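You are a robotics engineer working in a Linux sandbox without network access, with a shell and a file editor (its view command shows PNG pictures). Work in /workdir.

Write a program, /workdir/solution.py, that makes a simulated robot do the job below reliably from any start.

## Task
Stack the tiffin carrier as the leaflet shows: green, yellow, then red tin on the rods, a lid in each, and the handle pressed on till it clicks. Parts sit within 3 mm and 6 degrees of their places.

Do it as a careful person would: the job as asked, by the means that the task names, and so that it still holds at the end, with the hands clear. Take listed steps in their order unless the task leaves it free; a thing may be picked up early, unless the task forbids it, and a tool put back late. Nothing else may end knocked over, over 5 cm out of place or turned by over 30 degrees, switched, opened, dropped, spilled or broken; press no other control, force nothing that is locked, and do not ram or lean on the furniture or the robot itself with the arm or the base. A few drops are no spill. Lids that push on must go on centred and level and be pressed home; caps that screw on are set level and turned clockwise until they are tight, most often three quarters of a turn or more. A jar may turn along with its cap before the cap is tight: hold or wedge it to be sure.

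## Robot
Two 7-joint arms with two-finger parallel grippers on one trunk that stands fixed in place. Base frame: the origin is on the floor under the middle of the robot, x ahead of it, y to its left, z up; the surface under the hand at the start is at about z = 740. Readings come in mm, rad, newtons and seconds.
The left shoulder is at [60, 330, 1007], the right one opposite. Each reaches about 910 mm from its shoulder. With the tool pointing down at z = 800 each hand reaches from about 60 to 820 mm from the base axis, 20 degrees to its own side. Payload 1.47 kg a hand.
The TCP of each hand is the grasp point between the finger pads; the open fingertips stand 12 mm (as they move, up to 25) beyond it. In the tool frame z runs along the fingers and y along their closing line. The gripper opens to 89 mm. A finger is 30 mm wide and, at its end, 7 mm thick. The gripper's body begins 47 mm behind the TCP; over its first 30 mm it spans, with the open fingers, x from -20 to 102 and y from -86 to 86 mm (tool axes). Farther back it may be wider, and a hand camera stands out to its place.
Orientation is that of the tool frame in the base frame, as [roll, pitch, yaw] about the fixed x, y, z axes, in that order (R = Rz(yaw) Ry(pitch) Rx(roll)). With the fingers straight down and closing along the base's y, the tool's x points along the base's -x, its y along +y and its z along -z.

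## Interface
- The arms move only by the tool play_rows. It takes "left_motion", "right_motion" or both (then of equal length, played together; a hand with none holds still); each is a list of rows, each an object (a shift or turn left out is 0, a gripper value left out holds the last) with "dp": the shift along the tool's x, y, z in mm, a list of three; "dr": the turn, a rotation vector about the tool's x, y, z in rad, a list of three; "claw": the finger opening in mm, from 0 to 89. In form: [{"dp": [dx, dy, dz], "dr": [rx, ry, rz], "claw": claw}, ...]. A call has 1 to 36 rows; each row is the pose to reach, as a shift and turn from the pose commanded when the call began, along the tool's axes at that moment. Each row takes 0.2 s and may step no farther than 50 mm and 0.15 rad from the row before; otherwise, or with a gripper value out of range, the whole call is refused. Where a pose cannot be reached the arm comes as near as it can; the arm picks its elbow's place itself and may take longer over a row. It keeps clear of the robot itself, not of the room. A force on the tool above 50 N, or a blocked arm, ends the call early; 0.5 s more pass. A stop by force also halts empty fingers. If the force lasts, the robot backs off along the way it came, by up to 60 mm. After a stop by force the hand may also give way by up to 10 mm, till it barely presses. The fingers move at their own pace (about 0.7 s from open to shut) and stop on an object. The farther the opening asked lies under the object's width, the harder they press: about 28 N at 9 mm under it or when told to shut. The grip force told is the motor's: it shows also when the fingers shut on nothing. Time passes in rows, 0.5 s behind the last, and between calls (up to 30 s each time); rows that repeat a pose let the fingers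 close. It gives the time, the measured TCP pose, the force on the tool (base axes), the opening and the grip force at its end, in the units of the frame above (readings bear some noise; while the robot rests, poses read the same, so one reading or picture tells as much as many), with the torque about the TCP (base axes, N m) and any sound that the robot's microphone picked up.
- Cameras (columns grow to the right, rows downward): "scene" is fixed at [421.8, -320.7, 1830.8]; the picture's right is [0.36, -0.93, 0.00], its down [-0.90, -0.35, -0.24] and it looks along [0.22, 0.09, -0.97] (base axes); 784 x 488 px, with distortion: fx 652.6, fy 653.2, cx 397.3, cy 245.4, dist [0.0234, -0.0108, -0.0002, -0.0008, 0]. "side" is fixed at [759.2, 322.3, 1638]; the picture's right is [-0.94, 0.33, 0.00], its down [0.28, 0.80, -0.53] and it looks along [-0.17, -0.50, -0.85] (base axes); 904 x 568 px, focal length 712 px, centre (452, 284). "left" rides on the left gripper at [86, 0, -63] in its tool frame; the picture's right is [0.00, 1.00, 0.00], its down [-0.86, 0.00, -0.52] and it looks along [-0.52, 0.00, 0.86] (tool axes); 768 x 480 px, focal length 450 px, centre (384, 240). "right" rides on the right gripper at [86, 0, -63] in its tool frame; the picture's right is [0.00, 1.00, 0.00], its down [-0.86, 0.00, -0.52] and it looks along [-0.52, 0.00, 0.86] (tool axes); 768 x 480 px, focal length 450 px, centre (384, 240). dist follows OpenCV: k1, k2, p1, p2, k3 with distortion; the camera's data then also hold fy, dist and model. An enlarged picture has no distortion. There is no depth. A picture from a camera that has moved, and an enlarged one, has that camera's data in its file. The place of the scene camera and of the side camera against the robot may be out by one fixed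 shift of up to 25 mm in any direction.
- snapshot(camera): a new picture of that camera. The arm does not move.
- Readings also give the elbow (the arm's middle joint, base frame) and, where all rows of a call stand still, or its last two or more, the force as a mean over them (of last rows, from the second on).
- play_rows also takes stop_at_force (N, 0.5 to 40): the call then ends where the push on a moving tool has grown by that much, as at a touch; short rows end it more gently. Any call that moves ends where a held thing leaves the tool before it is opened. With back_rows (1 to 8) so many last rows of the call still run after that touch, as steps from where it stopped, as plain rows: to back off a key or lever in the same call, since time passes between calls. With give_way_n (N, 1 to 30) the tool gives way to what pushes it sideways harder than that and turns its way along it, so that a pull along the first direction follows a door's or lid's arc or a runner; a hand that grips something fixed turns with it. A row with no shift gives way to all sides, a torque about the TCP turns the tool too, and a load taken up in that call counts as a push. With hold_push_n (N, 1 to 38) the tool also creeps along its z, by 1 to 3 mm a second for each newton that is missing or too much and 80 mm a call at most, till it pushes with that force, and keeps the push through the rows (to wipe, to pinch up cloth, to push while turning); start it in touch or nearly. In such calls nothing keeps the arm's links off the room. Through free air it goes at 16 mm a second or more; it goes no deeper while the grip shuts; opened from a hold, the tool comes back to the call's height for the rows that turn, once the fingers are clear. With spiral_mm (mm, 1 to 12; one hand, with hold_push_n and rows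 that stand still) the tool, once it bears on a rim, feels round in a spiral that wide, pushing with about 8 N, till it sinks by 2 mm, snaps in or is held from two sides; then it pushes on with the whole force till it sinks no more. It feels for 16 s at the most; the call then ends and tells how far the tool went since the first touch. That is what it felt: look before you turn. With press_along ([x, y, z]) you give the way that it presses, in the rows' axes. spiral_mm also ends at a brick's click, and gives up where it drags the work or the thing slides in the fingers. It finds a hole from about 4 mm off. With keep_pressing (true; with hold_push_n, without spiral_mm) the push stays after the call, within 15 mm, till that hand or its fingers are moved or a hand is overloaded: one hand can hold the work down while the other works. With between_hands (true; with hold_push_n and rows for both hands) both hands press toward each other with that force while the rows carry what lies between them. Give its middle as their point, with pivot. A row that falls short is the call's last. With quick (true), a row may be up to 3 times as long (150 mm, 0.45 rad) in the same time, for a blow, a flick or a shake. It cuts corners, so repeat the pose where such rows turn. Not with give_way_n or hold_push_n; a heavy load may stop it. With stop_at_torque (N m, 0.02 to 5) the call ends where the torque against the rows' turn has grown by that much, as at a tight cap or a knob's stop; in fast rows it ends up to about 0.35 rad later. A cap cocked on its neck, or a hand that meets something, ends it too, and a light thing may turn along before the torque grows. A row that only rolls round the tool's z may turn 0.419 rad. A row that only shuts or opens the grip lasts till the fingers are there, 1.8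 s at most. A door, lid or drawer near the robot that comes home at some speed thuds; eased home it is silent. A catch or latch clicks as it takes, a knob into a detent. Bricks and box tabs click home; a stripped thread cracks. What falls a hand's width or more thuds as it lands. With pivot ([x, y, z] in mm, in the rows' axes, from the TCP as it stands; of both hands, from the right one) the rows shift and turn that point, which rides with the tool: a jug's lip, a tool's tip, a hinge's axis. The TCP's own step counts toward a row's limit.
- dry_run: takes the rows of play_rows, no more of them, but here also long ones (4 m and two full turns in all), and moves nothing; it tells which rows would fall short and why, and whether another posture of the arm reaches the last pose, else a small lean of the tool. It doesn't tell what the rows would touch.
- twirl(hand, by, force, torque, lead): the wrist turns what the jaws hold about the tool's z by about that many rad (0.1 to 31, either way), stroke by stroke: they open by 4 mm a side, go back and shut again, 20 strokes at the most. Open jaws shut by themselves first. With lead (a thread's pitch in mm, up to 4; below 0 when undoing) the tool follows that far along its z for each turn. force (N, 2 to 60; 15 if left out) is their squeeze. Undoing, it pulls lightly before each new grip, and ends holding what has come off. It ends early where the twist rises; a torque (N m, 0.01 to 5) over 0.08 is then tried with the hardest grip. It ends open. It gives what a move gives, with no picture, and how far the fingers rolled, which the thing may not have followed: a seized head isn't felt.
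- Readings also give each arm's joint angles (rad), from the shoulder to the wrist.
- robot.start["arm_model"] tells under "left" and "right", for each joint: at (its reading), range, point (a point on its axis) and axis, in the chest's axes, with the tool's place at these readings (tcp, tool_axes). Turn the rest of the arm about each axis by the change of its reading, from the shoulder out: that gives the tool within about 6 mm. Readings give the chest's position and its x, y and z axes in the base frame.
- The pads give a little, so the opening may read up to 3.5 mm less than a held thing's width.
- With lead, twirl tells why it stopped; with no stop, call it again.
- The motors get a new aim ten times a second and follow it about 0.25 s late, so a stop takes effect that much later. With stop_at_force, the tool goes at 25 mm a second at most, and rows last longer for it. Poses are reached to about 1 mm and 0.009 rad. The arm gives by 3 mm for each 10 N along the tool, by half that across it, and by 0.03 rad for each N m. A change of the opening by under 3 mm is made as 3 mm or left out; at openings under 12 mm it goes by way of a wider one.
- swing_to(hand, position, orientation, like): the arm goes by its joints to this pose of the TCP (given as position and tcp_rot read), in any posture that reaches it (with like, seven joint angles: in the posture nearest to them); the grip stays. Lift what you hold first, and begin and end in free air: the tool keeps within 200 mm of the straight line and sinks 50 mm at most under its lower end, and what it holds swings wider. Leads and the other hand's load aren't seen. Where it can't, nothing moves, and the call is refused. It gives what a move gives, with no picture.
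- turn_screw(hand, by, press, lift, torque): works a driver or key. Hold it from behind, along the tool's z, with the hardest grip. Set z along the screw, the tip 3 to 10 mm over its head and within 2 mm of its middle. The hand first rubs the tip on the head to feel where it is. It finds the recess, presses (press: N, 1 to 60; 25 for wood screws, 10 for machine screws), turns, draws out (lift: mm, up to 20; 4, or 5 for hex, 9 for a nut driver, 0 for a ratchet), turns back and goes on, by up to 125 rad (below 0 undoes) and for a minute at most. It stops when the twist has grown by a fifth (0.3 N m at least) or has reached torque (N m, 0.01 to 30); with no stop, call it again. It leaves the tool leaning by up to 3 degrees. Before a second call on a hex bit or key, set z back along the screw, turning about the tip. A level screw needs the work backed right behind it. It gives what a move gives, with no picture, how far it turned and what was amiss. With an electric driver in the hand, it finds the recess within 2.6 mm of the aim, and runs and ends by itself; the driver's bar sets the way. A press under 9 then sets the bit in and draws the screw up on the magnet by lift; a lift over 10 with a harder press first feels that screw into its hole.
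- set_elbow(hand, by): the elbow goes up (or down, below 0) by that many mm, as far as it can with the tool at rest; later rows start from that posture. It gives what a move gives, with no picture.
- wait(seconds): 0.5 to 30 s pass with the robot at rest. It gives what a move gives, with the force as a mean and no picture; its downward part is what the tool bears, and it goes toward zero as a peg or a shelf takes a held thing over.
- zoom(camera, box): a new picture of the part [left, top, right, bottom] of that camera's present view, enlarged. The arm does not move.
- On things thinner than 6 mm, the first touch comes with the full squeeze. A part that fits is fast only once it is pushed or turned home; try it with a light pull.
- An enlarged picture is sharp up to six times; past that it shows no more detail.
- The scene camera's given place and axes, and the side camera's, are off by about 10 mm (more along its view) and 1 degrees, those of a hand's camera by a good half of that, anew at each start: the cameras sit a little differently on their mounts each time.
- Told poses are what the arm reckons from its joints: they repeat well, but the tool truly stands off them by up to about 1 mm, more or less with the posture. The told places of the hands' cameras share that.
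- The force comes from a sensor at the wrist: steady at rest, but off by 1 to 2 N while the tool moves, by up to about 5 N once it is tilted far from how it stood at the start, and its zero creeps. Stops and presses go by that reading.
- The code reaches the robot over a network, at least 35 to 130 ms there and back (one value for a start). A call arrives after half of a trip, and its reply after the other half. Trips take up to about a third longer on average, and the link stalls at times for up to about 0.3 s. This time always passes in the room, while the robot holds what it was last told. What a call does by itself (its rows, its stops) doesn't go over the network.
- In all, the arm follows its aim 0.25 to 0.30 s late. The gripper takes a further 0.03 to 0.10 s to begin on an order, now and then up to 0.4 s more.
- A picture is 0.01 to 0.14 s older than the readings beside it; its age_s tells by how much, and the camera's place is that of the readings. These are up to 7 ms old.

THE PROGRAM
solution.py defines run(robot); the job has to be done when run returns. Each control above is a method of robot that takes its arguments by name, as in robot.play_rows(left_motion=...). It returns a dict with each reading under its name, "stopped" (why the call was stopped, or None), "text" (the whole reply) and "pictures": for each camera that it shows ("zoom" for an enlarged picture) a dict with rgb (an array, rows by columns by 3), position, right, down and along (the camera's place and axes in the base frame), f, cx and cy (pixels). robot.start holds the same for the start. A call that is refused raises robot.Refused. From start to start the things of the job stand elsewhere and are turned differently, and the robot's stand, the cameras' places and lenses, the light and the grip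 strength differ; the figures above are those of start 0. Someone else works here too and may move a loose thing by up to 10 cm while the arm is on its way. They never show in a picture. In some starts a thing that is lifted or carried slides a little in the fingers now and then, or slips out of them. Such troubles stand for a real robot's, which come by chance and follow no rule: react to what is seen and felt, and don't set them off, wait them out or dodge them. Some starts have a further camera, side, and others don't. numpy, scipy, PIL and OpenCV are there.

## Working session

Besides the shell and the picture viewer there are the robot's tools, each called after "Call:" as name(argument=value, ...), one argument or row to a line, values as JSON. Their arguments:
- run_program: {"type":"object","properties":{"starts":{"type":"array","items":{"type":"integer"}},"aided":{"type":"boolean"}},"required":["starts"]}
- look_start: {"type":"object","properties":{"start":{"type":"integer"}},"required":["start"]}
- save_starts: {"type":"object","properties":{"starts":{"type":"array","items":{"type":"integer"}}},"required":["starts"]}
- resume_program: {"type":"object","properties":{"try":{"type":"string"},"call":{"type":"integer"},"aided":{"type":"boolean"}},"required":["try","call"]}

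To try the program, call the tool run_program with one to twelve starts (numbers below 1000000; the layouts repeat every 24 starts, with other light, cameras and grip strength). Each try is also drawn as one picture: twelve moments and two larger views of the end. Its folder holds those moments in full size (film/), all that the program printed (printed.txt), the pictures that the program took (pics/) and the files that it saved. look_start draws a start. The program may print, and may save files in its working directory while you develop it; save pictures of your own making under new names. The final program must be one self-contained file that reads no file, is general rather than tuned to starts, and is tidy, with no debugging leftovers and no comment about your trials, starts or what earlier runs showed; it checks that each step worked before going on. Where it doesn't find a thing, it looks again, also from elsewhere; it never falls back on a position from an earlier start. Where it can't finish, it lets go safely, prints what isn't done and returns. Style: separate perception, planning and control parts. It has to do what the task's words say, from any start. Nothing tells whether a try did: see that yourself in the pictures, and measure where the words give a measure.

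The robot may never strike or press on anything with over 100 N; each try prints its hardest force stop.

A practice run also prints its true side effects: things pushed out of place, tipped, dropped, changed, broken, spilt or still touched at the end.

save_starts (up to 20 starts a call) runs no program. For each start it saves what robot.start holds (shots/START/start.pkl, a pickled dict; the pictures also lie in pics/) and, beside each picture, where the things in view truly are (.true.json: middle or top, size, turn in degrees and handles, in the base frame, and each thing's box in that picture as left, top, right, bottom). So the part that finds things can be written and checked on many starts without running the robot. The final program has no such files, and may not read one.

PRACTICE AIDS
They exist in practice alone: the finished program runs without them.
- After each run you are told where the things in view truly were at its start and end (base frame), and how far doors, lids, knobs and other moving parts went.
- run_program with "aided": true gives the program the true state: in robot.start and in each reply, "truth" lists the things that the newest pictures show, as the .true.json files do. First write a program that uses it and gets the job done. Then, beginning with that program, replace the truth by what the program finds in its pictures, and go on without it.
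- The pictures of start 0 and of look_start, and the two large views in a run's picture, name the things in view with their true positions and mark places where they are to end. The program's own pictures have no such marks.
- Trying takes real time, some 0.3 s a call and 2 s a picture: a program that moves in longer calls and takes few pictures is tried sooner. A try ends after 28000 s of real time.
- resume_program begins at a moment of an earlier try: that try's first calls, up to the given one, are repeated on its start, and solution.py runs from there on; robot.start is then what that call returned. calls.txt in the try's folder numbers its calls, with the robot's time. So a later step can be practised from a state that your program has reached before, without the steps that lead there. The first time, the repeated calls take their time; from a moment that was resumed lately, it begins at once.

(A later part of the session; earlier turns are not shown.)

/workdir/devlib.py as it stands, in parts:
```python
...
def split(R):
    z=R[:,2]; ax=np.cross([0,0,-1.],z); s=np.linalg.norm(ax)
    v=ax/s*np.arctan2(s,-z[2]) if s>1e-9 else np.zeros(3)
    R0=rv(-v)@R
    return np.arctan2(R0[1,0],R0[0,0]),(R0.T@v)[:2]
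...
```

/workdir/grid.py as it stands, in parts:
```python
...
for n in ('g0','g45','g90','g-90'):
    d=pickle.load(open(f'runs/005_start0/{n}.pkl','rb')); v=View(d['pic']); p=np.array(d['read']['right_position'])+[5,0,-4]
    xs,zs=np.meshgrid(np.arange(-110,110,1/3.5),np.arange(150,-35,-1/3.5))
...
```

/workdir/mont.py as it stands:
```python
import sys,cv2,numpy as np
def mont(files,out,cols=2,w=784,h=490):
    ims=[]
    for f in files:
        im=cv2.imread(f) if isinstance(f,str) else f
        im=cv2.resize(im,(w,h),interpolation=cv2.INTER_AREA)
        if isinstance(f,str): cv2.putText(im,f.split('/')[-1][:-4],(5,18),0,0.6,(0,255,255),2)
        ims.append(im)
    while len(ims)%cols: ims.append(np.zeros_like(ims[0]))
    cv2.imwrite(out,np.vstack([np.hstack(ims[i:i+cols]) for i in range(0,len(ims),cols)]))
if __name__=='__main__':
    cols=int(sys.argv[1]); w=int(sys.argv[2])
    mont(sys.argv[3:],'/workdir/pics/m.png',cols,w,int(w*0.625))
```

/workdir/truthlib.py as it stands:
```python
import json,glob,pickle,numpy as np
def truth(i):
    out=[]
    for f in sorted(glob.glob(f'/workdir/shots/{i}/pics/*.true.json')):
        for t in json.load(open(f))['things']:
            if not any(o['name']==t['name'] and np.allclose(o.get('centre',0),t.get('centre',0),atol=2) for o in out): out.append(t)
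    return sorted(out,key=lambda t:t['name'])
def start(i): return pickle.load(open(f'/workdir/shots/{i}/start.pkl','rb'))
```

Call:
run_program(
  starts=[13],
  aided=true,
)

```text
start 13: the program ran to its end; ended at 301 s after 251 calls; force stops 0; side effects: none; picture: runs/012_start13/film.png
truly, at the start (base frame, mm): tiffin frame middle [519.0, -101.0, 827.0], turned 169.0 degrees; green tin middle [511.0, -306.0, 764.0], turned -78.0 degrees; tin lid middle [556.0, 260.0, 748.0], turned 167.0 degrees; yellow tin middle [512.0, 81.0, 764.0], turned 17.0 degrees; tin lid middle [690.0, -271.0, 748.0], turned -87.0 degrees; red tin middle [736.0, -433.0, 764.0], turned -1.0 degrees; tin lid middle [703.0, 81.0, 748.0], turned -126.0 degrees; tiffin handle middle [704.0, -98.0, 750.0], turned -156.0 degrees
truly, at the end (base frame, mm): tiffin frame middle [519.0, -100.0, 827.0], turned 170.0 degrees; green tin middle [511.0, -306.0, 764.0], turned -78.0 degrees; tin lid middle [556.0, 260.0, 748.0], turned 167.0 degrees; yellow tin middle [512.0, 81.0, 764.0], turned 17.0 degrees; tin lid middle [690.0, -271.0, 748.0], turned -87.0 degrees; red tin middle [736.0, -433.0, 764.0], turned -1.0 degrees; tin lid middle [703.0, 81.0, 748.0], turned -126.0 degrees; tiffin handle middle [519.0, -100.0, 920.0], turned 169.0 degrees
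7 stopped in row 5 (right hand): the force on the tool changed by as much as was asked; the commanded pose now lies on the row's line, as far along as the tool got 
   TRUTH tiffin frame [519.0, -100.0, 827.0] 170.0 0 [740.0, 914.0]
   TRUTH tiffin handle [519.0, -101.0, 921.0] 170.0 0 [897.0, 945.0]
r 286.4 [518.9, -100.7, 969.9] err [-0.1, -0.1, 4.0, 0.0, 0.0, 0.0] F [0.2, 0.4, 0.7] gap 0.0 21.7 stopped in row 5 (right hand): the force on the tool changed by as much as was asked; the commanded pose now lies on the row's line, as far along as the tool got 
   TRUTH tiffin frame [519.0, -100.0, 827.0] 170.0 0 [740.0, 914.0]
   TRUTH tiffin handle [519.0, -101.0, 921.0] 170.0 0 [897.0, 945.0]
r 288.2 [519.0, -100.5, 969.7] err [0.1, 0.2, 3.8, 2.8, -1.5, -1.0] F [-0.1, 0.4, 6.2] gap 0.0 22.0  
   TRUTH tiffin frame [519.0, -100.0, 827.0] 170.0 0 [740.0, 914.0]
   TRUTH tiffin handle [519.0, -100.0, 921.0] 170.0 0 [897.0, 945.0]
r 289.9 [519.1, -100.3, 969.4] err [0.1, 0.2, 3.7, 2.2, 0.6, 0.0] F [-2.2, -0.8, 12.2] gap 0.0 22.2  
   TRUTH tiffin frame [519.0, -100.0, 827.0] 170.0 0 [740.0, 914.0]
   TRUTH tiffin handle [519.0, -100.0, 921.0] 170.0 0 [897.0, 945.0]
r 291.8 [518.9, -100.1, 968.1] err [-0.2, 0.2, 2.7, -0.6, 2.2, 3.0] F [-6.1, -1.9, 16.8] gap 0.0 21.9  ['heard: snap']
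   TRUTH tiffin frame [519.0, -100.0, 827.0] 170.0 0 [740.0, 914.0]
   TRUTH tiffin handle [519.0, -100.0, 920.0] 169.0 0 [896.0, 944.0]
r 293.6 [518.8, -100.2, 968.0] err [-0.2, 0.0, 5.2, 0.7, 0.9, 1.5] F [-7.4, -2.5, 22.2] gap 0.0 22.5  
   TRUTH tiffin frame [519.0, -100.0, 827.0] 170.0 0 [740.0, 914.0]
   TRUTH tiffin handle [519.0, -100.0, 920.0] 169.0 0 [896.0, 944.0]
r 295.3 [519.2, -99.9, 968.0] err [0.4, 0.3, 4.0, 2.0, -0.4, -1.0] F [-8.9, -4.8, 29.8] gap 0.0 22.6  
   TRUTH tiffin frame [519.0, -100.0, 827.0] 170.0 0 [740.0, 914.0]
   TRUTH tiffin handle [519.0, -100.0, 920.0] 169.0 0 [896.0, 944.0]
r 297.1 [519.7, -99.6, 968.5] err [0.5, 0.3, 4.5, 1.6, -2.3, 2.0] F [-10.5, -5.6, 35.4] gap 0.0 22.0  
   TRUTH tiffin frame [519.0, -100.0, 827.0] 170.0 0 [740.0, 914.0]
   TRUTH tiffin handle [520.0, -100.0, 920.0] 169.0 0 [896.0, 944.0]
r 299.7 [520.3, -99.5, 968.7] err [0.6, 0.1, 0.2, -1.6, 2.3, -0.0] F [0.1, 0.0, -0.3] gap 33.9 0.1  
r 301.2 [518.7, -100.4, 997.2] err [-1.3, -0.9, -22.8, -12.3, 0.3, -9.0] F [0.1, 0.2, -0.1] gap 33.9 0.0  
   TRUTH tiffin frame [519.0, -100.0, 827.0] 170.0 0 [740.0, 914.0]
   TRUTH tiffin handle [519.0, -100.0, 920.0] 169.0 0 [896.0, 944.0]
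```

```bash
cd /workdir && sed -e 's/err \[[^]]*\] //' -e 's/the force on the tool changed.*/FORCE/' -e 's/the held thing left.*/LEFT/' runs/012_start13/printed.txt | cut -c1-150 | awk 'NR<60'; echo ...; sed -e 's/err \[[^]]*\] //' -e 's/the force on the tool changed.*/FORCE/' -e 's/the held thing left.*/LEFT/' runs/012_start13/printed.txt | cut -c1-150 | tail -75 | head -52; grep -c "left the tool" runs/012_start13/printed.txt
```

```text
l 4.3 [397.4, 252.0, 1032.2] F [0.1, 0.2, 0.1] gap 88.9 0.0  
l 8.5 [380.0, 300.2, 999.9] F [-0.1, -0.1, 0.1] gap 88.9 0.1  
   TRUTH tiffin handle [704.0, -98.0, 750.0] -156.0 96 [735.0, 764.0]
r 15.9 [693.8, -83.6, 998.3] F [0.1, 0.0, 0.0] gap 27.6 0.1  ['right hand out of reach, approached as far as the arm can: row 33 (row 33: the arm is s
r 18.3 [697.3, -82.2, 807.7] F [0.1, -0.2, 0.0] gap 27.6 0.1  
   TRUTH tiffin handle [704.0, -98.0, 750.0] -156.0 96 [735.0, 764.0]
r 23.8 [697.0, -82.1, 768.1] F [0.0, 0.0, 0.6] gap 28.0 0.1 stopped in row 23 (right hand): FORCE
r 25.1 [696.9, -82.1, 768.1] F [-0.3, 0.1, 0.4] gap 28.0 0.1  
r 26.1 [697.3, -83.0, 768.1] F [-0.6, -0.1, 0.5] gap 16.1 27.4  
   TRUTH tiffin handle [705.0, -101.0, 750.0] -156.0 96 [735.0, 764.0]
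r 28.1 [697.3, -82.4, 848.4] F [0.0, 0.0, -0.9] gap 16.1 27.9  
   TRUTH tiffin handle [705.0, -100.0, 830.0] -156.0 96 [816.0, 845.0]
r 31.1 [689.7, -330.1, 871.3] F [0.0, -0.2, -0.7] gap 16.1 27.7  
r 34.0 [499.7, -480.1, 870.0] F [-0.3, -0.3, -0.7] gap 16.1 28.3  
r 37.9 [493.7, -497.8, 836.5] F [0.2, -0.6, -0.8] gap 16.1 27.8  
   TRUTH tiffin handle [497.0, -487.0, 814.0] 161.0 19 [787.0, 841.0]
[-0.33, 0.768, -0.609, 1.831, 1.244, 1.873, -1.147] [272.0, -435.1, 1188.0]
r 39.7 [493.5, -497.6, 806.1] F [0.6, -0.4, -0.6] gap 16.1 27.3  
r 42.8 [494.2, -497.6, 789.1] F [0.8, -0.6, 0.6] gap 16.1 27.8 stopped in row 12 (right hand): FORCE
   TRUTH tiffin handle [498.0, -487.0, 767.0] 161.0 19 [740.0, 793.0]
r 44.5 [494.2, -497.5, 789.0] F [0.5, -0.5, -0.7] gap 24.1 0.4  
   TRUTH tiffin handle [496.0, -493.0, 765.0] 161.0 3 [740.0, 790.0]
r 47.0 [476.2, -548.7, 797.4] F [0.3, -0.2, -0.5] gap 24.1 0.3  
   TRUTH tiffin handle [478.0, -543.0, 773.0] 160.0 1 [748.0, 798.0]
r 49.1 [475.8, -549.0, 897.6] F [0.5, -0.4, -0.9] gap 24.1 0.4  
r 52.9 [499.9, -479.8, 920.1] F [0.1, -0.3, 0.0] gap 23.4 0.2  
elbow [123.0, -339.9, 1297.8] [0.513, 0.051, -0.853, 2.143, 0.049, 0.962, -0.037] [-0.214 -0.246 -0.03   0.001 -0.003  0.001]
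   TRUTH tiffin handle [474.0, -515.0, 750.0] 162.0 96 [735.0, 764.0]
r 55.6 [479.1, -500.4, 998.4] F [0.8, -0.1, 0.4] gap 27.6 0.0  
r 58.2 [478.6, -498.6, 807.7] F [-0.1, -0.3, 0.1] gap 27.6 0.1  
   TRUTH tiffin handle [474.0, -515.0, 750.0] 162.0 96 [735.0, 764.0]
r 63.5 [479.3, -498.7, 770.3] F [-0.3, -0.1, 0.4] gap 27.6 0.0 stopped in row 22 (right hand): FORCE
r 64.8 [479.4, -498.7, 770.3] F [0.0, -0.2, 0.1] gap 27.6 0.0  
r 66.0 [479.4, -498.7, 770.2] F [-0.2, -0.1, 0.0] gap 4.9 27.0  
   TRUTH tiffin handle [472.0, -522.0, 754.0] 162.0 84 [740.0, 769.0]
r 67.9 [479.2, -497.7, 851.6] F [0.2, 0.0, -0.9] gap 4.9 26.6  
   TRUTH tiffin handle [473.0, -521.0, 835.0] 162.0 84 [821.0, 850.0]
r 71.3 [689.7, -328.9, 869.4] F [0.3, -0.3, -1.0] gap 4.9 26.3  
r 74.1 [499.6, -479.8, 870.4] F [0.3, -0.1, -0.9] gap 4.9 26.4  
r 78.0 [493.8, -498.6, 836.0] F [0.7, -0.4, -1.2] gap 4.9 26.6  
   TRUTH tiffin handle [498.0, -488.0, 808.0] 161.0 162 [781.0, 835.0]
[-0.414, 0.738, -0.506, 1.826, 1.192, 1.82, -1.131] [260.9, -445.9, 1193.1]
r 79.8 [493.5, -497.8, 805.7] F [0.5, -0.3, -0.7] gap 4.9 26.1  
r 82.6 [493.7, -497.9, 791.3] F [0.5, -0.3, 0.2] gap 5.2 26.9 stopped in row 11 (right hand): FORCE
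   TRUTH tiffin handle [498.0, -488.0, 763.0] 161.0 162 [736.0, 790.0]
r 84.1 [493.7, -497.9, 791.3] F [0.6, -0.5, 0.0] gap 24.1 0.0  
   TRUTH tiffin handle [504.0, -468.0, 750.0] 159.0 96 [735.0, 764.0]
r 86.7 [475.9, -549.0, 800.3] F [0.6, -0.3, -0.1] gap 24.1 0.0  
   TRUTH tiffin handle [504.0, -468.0, 750.0] 159.0 96 [735.0, 764.0]
r 88.8 [476.1, -548.6, 899.8] F [0.4, -0.6, 0.1] gap 24.1 0.0  
r 92.6 [500.1, -480.3, 920.1] F [0.2, -0.2, 0.0] gap 24.1 0.1  
elbow [123.0, -343.9, 1298.1] [0.262, 0.047, -0.599, 2.136, 0.037, 0.97, -0.024] [-0.146 -0.365 -0.051  0.005  0.002 -0.003]
   TRUTH tiffin handle [504.0, -468.0, 750.0] 159.0 96 [735.0, 764.0]
r 95.3 [509.6, -453.1, 998.9] F [0.3, 0.0, -0.2] gap 28.0 0.1  
r 97.8 [511.2, -451.9, 808.3] F [0.1, -0.2, -0.1] gap 28.0 0.0  
   TRUTH tiffin handle [504.0, -468.0, 750.0] 159.0 96 [735.0, 764.0]
r 103.0 [510.3, -451.2, 770.1] F [0.3, -0.3, -0.1] gap 28.0 0.0 stopped in row 22 (right hand): FORCE
r 104.3 [510.5, -451.2, 770.3] F [0.3, -0.3, -0.2] gap 28.0 0.1  
r 105.6 [510.5, -451.2, 770.2] F [0.5, -0.3, 0.0] gap 4.9 26.7  
...
r 216.8 [493.5, -497.9, 789.9] F [0.5, -0.1, 0.0] gap 24.1 0.0  
   TRUTH tiffin handle [504.0, -470.0, 750.0] 161.0 96 [735.0, 764.0]
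r 219.3 [476.0, -549.1, 798.3] F [0.6, -0.1, 0.0] gap 24.1 0.1  
   TRUTH tiffin handle [504.0, -470.0, 750.0] 161.0 96 [735.0, 764.0]
r 221.4 [476.1, -549.6, 898.5] F [0.5, -0.3, -0.1] gap 24.1 0.0  
r 225.3 [499.7, -479.9, 919.9] F [0.4, 0.1, -0.1] gap 24.1 0.1  
elbow [118.8, -350.0, 1298.1] [-0.258, 0.033, -0.072, 2.143, 0.007, 0.962, 0.0] [-0.179 -0.12  -0.089  0.002 -0.004 -0.002]
   TRUTH tiffin handle [504.0, -470.0, 750.0] 161.0 96 [735.0, 764.0]
r 228.0 [508.7, -455.3, 998.8] F [0.0, 0.1, -0.2] gap 28.0 0.0  
r 230.5 [509.9, -453.1, 807.9] F [0.4, 0.2, 0.1] gap 28.0 0.1  
   TRUTH tiffin handle [504.0, -470.0, 750.0] 161.0 96 [735.0, 764.0]
r 235.9 [510.6, -453.4, 770.2] F [0.0, 0.1, 0.3] gap 28.0 0.2 stopped in row 22 (right hand): FORCE
r 237.1 [510.6, -453.3, 770.2] F [-0.1, 0.2, 0.0] gap 28.0 0.2  
r 238.4 [510.6, -453.3, 770.0] F [0.2, 0.3, 0.0] gap 4.9 26.6  
   TRUTH tiffin handle [502.0, -475.0, 754.0] 161.0 84 [740.0, 769.0]
r 240.3 [509.8, -452.4, 851.3] F [0.3, 0.0, -1.1] gap 4.9 26.9  
   TRUTH tiffin handle [502.0, -474.0, 835.0] 161.0 84 [821.0, 850.0]
r 242.2 [628.5, -370.9, 863.3] F [0.3, 0.2, 0.4] gap 0.0 23.0 stopped in row 7 (right hand): LEFT
   TRUTH tiffin handle [559.0, -520.0, 750.0] -144.0 96 [735.0, 764.0]
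r 245.3 [550.0, -507.0, 998.6] F [0.3, -0.2, -0.2] gap 28.0 0.1  
r 247.7 [548.0, -504.7, 808.5] F [0.1, -0.1, 0.0] gap 28.0 0.0  
   TRUTH tiffin handle [559.0, -520.0, 750.0] -144.0 96 [735.0, 764.0]
r 253.2 [548.3, -504.9, 767.3] F [0.3, 0.0, 0.1] gap 28.0 0.0 stopped in row 23 (right hand): FORCE
r 254.5 [548.3, -504.9, 767.3] F [0.2, -0.2, -0.1] gap 28.0 0.0  
r 255.6 [548.3, -505.0, 767.4] F [0.3, -0.4, -0.1] gap 16.1 28.0  
   TRUTH tiffin handle [559.0, -520.0, 750.0] -144.0 97 [735.0, 764.0]
r 257.5 [547.6, -504.6, 848.2] F [-0.5, 0.2, -0.9] gap 16.1 27.8  
   TRUTH tiffin handle [559.0, -519.0, 831.0] -144.0 97 [816.0, 846.0]
r 260.6 [689.6, -329.2, 868.8] F [-0.2, -0.1, -1.0] gap 16.1 28.5  
r 263.2 [509.9, -471.4, 869.9] F [0.3, 0.1, 0.1] gap 0.0 22.6 stopped in row 10 (right hand): LEFT
   TRUTH tiffin handle [549.0, -458.0, 764.0] 165.0 0 [740.0, 788.0]
r 264.8 [549.8, -457.8, 838.2] F [-0.1, 0.3, -0.4] gap 33.9 0.1  
r 268.9 [548.9, -457.9, 787.9] F [0.1, -0.2, -0.1] gap 33.9 0.0  
r 270.2 [549.0, -457.9, 788.0] F [-0.7, 0.1, 2.1] gap 15.7 27.8  
r 273.0 [549.5, -458.2, 999.8] F [-0.1, 0.0, -0.9] gap 15.7 28.0  
   TRUTH tiffin frame [519.0, -101.0, 827.0] 169.0 0 [740.0, 914.0]
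   TRUTH tiffin handle [550.0, -459.0, 976.0] 165.0 0 [952.0, 1000.0]
r 276.6 [518.5, -100.7, 1001.0] F [0.1, 0.1, -0.1] gap 0.0 22.1 stopped in row 14 (right hand): LEFT
r 278.2 [519.0, -100.7, 969.8] F [-0.8, -0.3, 3.7] gap 0.0 22.1  
   TRUTH tiffin frame [519.0, -100.0, 827.0] 170.0 0 [740.0, 914.0]
   TRUTH tiffin handle [519.0, -101.0, 921.0] 170.0 0 [897.0, 945.0]
r 280.5 [519.1, -100.5, 969.9] F [0.0, 0.2, 0.9] gap 0.0 22.6 stopped in row 5 (right hand): FORCE
   TRUTH tiffin frame [519.0, -100.0, 827.0] 170.0 0 [740.0, 914.0]
   TRUTH tiffin handle [519.0, -100.0, 921.0] 170.0 0 [897.0, 945.0]
r 282.5 [518.8, -100.8, 969.9] F [0.5, 0.3, 0.8] gap 0.0 21.9 stopped in row 5 (right hand): FORCE
   TRUTH tiffin frame [519.0, -100.0, 827.0] 170.0 0 [740.0, 914.0]
   TRUTH tiffin handle [519.0, -101.0, 921.0] 170.0 0 [897.0, 945.0]
r 284.5 [519.0, -100.6, 969.9] F [0.3, 0.2, 0.9] gap 0.0 21.7 stopped in row 5 (right hand): FORCE
   TRUTH tiffin frame [519.0, -100.0, 827.0] 170.0 0 [740.0, 914.0]
   TRUTH tiffin handle [519.0, -101.0, 921.0] 170.0 0 [897.0, 945.0]
r 286.4 [518.9, -100.7, 969.9] F [0.2, 0.4, 0.7] gap 0.0 21.7 stopped in row 5 (right hand): FORCE
   TRUTH tiffin frame [519.0, -100.0, 827.0] 170.0 0 [740.0, 914.0]
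4
```

```bash
cd /workdir && python3 mont.py 4 490 $(for i in 1 2 3 4 5 6 7 8 9 10 11 12 14 15 16 17 18 19 20 23; do echo shots/$i/pics/*scene.png; done)
```

```text
(no output)
```

View /workdir/pics/m.png

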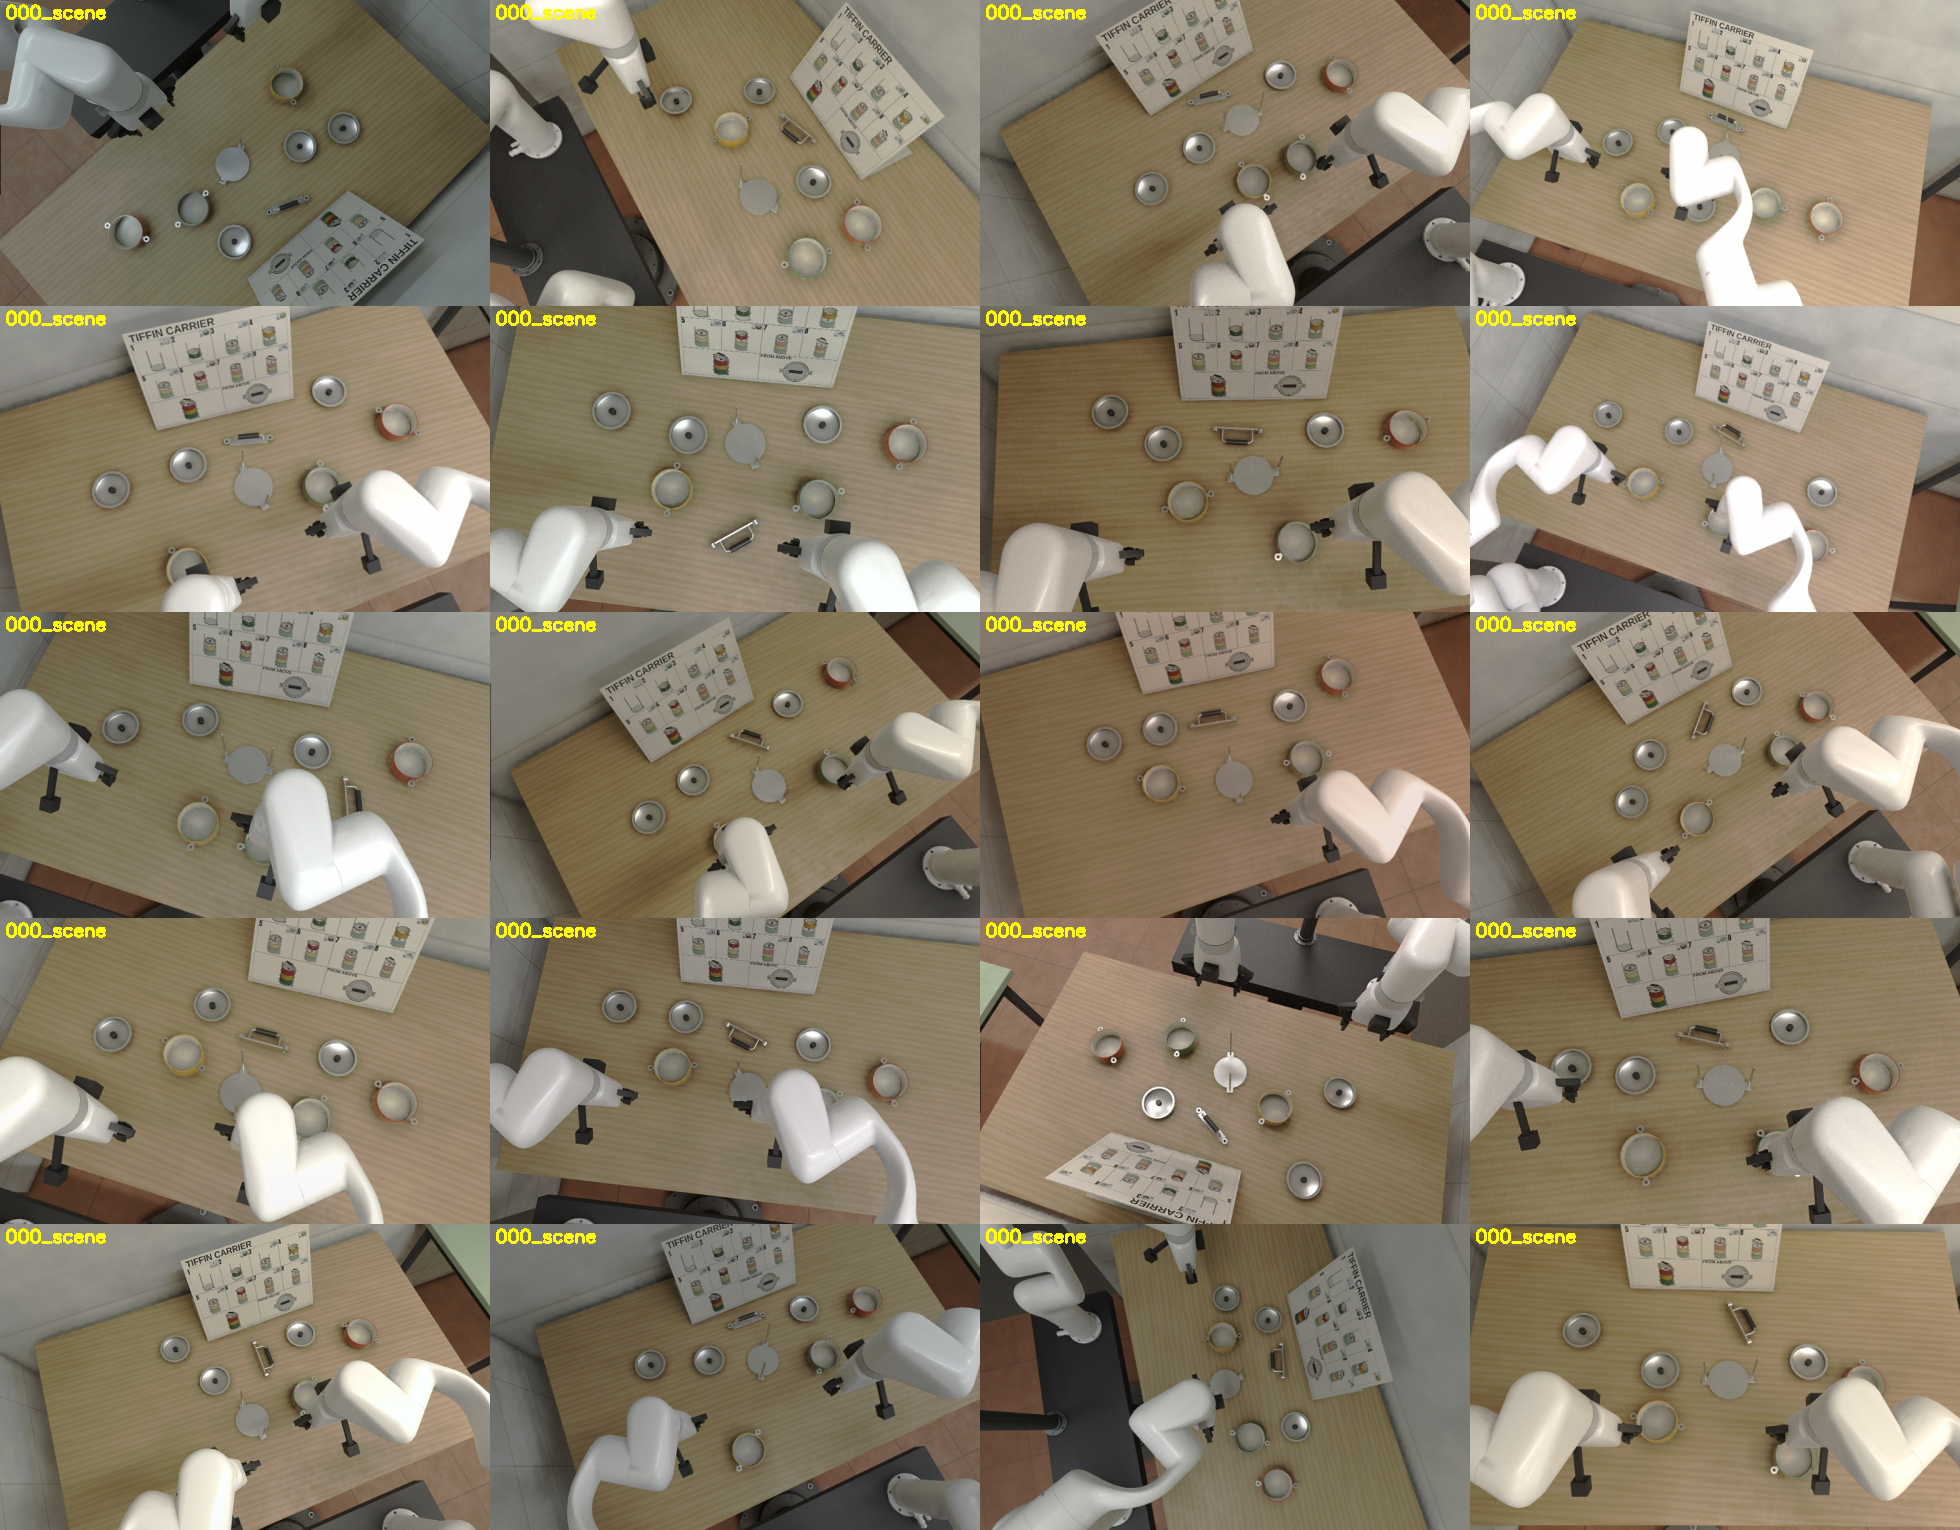

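```bash
cd /workdir && python3 - <<'E'
from truthlib import *
import pickle
for i in range(0,24,3):
    s=start(i); print(i,s['chest position'],s['chest axes'][0],s['left_position'],s['right_position'])
print(s['arm_model']['right'].keys() if isinstance(s['arm_model']['right'],dict) else '', s['arm_model']['right'])
print(min(np.linalg.norm(np.subtract(start(i)['left_position'],start(i)['right_position'])[:2]) for i in range(24)), min(min(start(i)['left_position'][2],start(i)['right_position'][2]) for i in range(24)))
print(set(t['name'] for i in range(24) for t in truth(i)))
q=pickle.load(open('runs/012_start13/h_roll_side.pkl','rb')); print([t for t in q['truth'] if 'tin' not in t['name']])
import json; print({k:v for k,v in json.load(open('shots/3/pics/000_scene.true.json')).items() if k!='things'})
E
```

```text
0 [0.0, -0.0, 1006.9] [1.0, -0.0002, 0.0] [390.1, 37.2, 1094.5] [463.8, -306.9, 1010.6]
3 [-0.0, 0.3, 1007.0] [1.0, 0.0, 0.0] [431.0, 169.2, 1021.2] [444.6, -126.0, 1000.3]
6 [0.1, 0.1, 1007.0] [1.0, -0.0002, 0.0] [435.0, 158.7, 1002.7] [442.7, -240.3, 1094.6]
9 [0.2, -0.1, 1006.9] [1.0, -0.0002, 0.0] [427.9, 175.6, 1012.2] [397.7, -236.8, 1091.6]
12 [0.0, 0.1, 1007.1] [1.0, -0.0002, 0.0] [431.7, 166.1, 1055.0] [406.7, -219.7, 1032.0]
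15 [0.1, -0.1, 1006.8] [1.0, -0.0002, 0.0] [440.8, 228.4, 1012.3] [440.5, -142.2, 1062.7]
18 [-0.0, 0.1, 1007.0] [1.0, -0.0002, 0.0] [378.3, 101.5, 1072.0] [429.3, -174.3, 1029.6]
21 [-0.0, -0.2, 1007.0] [1.0, -0.0002, 0.0] [429.1, 173.6, 1006.9] [448.0, -117.5, 1013.2]
dict_keys(['at', 'range', 'point', 'axis', 'slides', 'tcp', 'tool_axes']) {'at': [0.64647, -0.11886, -0.1384, 2.03662, -0.01728, 1.22243, -2.62585], 'range': [[-3.05433, 3.05433], [-2.02458, 2.05949], [-3.05433, 3.05433], [-0.05236, 3.15905], [-3.05433, 3.05433], [-1.65806, 3.10669], [-3.05433, 3.05433]], 'point': [[60.0, -330.0, 0.0], [60.0, -330.0, 0.0], [32.3, -350.9, 290.9], [77.8, -325.6, 297.1], [381.7, -155.2, 253.1], [381.7, -155.2, 253.1], [447.9, -117.7, 156.1]], 'axis': [[0.0, 0.0, 1.0], [-0.6024, 0.7982, 0.0], [-0.0946, -0.0714, 0.9929], [-0.4873, 0.8731, 0.0164], [0.8181, 0.463, -0.3411], [-0.4925, 0.8703, 0.0002], [0.0001, 0.0003, -1.0]], 'slides': [False, False, False, False, False, False, False], 'tcp': [447.9, -117.7, 6.3], 'tool_axes': [[-1.0, 0.0009, -0.0001], [0.0009, 1.0, 0.0003], [0.0001, 0.0003, -1.0]]}
280.47573870122886 988.9
{'tin lid', 'red tin', 'tiffin frame', 'tiffin handle', 'green tin', 'yellow tin'}
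[{'name': 'tiffin frame', 'centre': [519.0, -101.0, 827.0], 'size': [144.0, 112.0, 174.0], 'yaw': 169.0, 'tilt': 0, 'foot_top_z': [740.0, 914.0]}, {'name': 'tiffin handle', 'centre': [497.0, -491.0, 810.0], 'size': [145.0, 24.0, 48.0], 'yaw': 161.0, 'tilt': 162, 'foot_top_z': [783.0, 837.0]}]
{'time_s': 0.0}
```

```bash
cd /workdir && cat > pk.py <<'E'
import sys,pickle,cv2
from mont import mont
ims=[]
for f in sys.argv[3:]:
    im=pickle.load(open(f,'rb'))['pic']['rgb'][:,:,::-1].copy(); cv2.putText(im,f.split('/')[-1][:-4],(5,22),0,0.8,(0,255,255),2); ims.append(im)
w=int(sys.argv[2]); mont(ims,'/workdir/pics/m.png',int(sys.argv[1]),w,int(w*.625))
E
python3 pk.py 3 640 runs/010_start13/{yellow_pre,yellow_hover,red_hover,lid2_hover,lid3_after,lid3_pre}.pkl runs/012_start13/{h_pre,u_grip,h_set_side}.pkl
```

```text
(no output)
```

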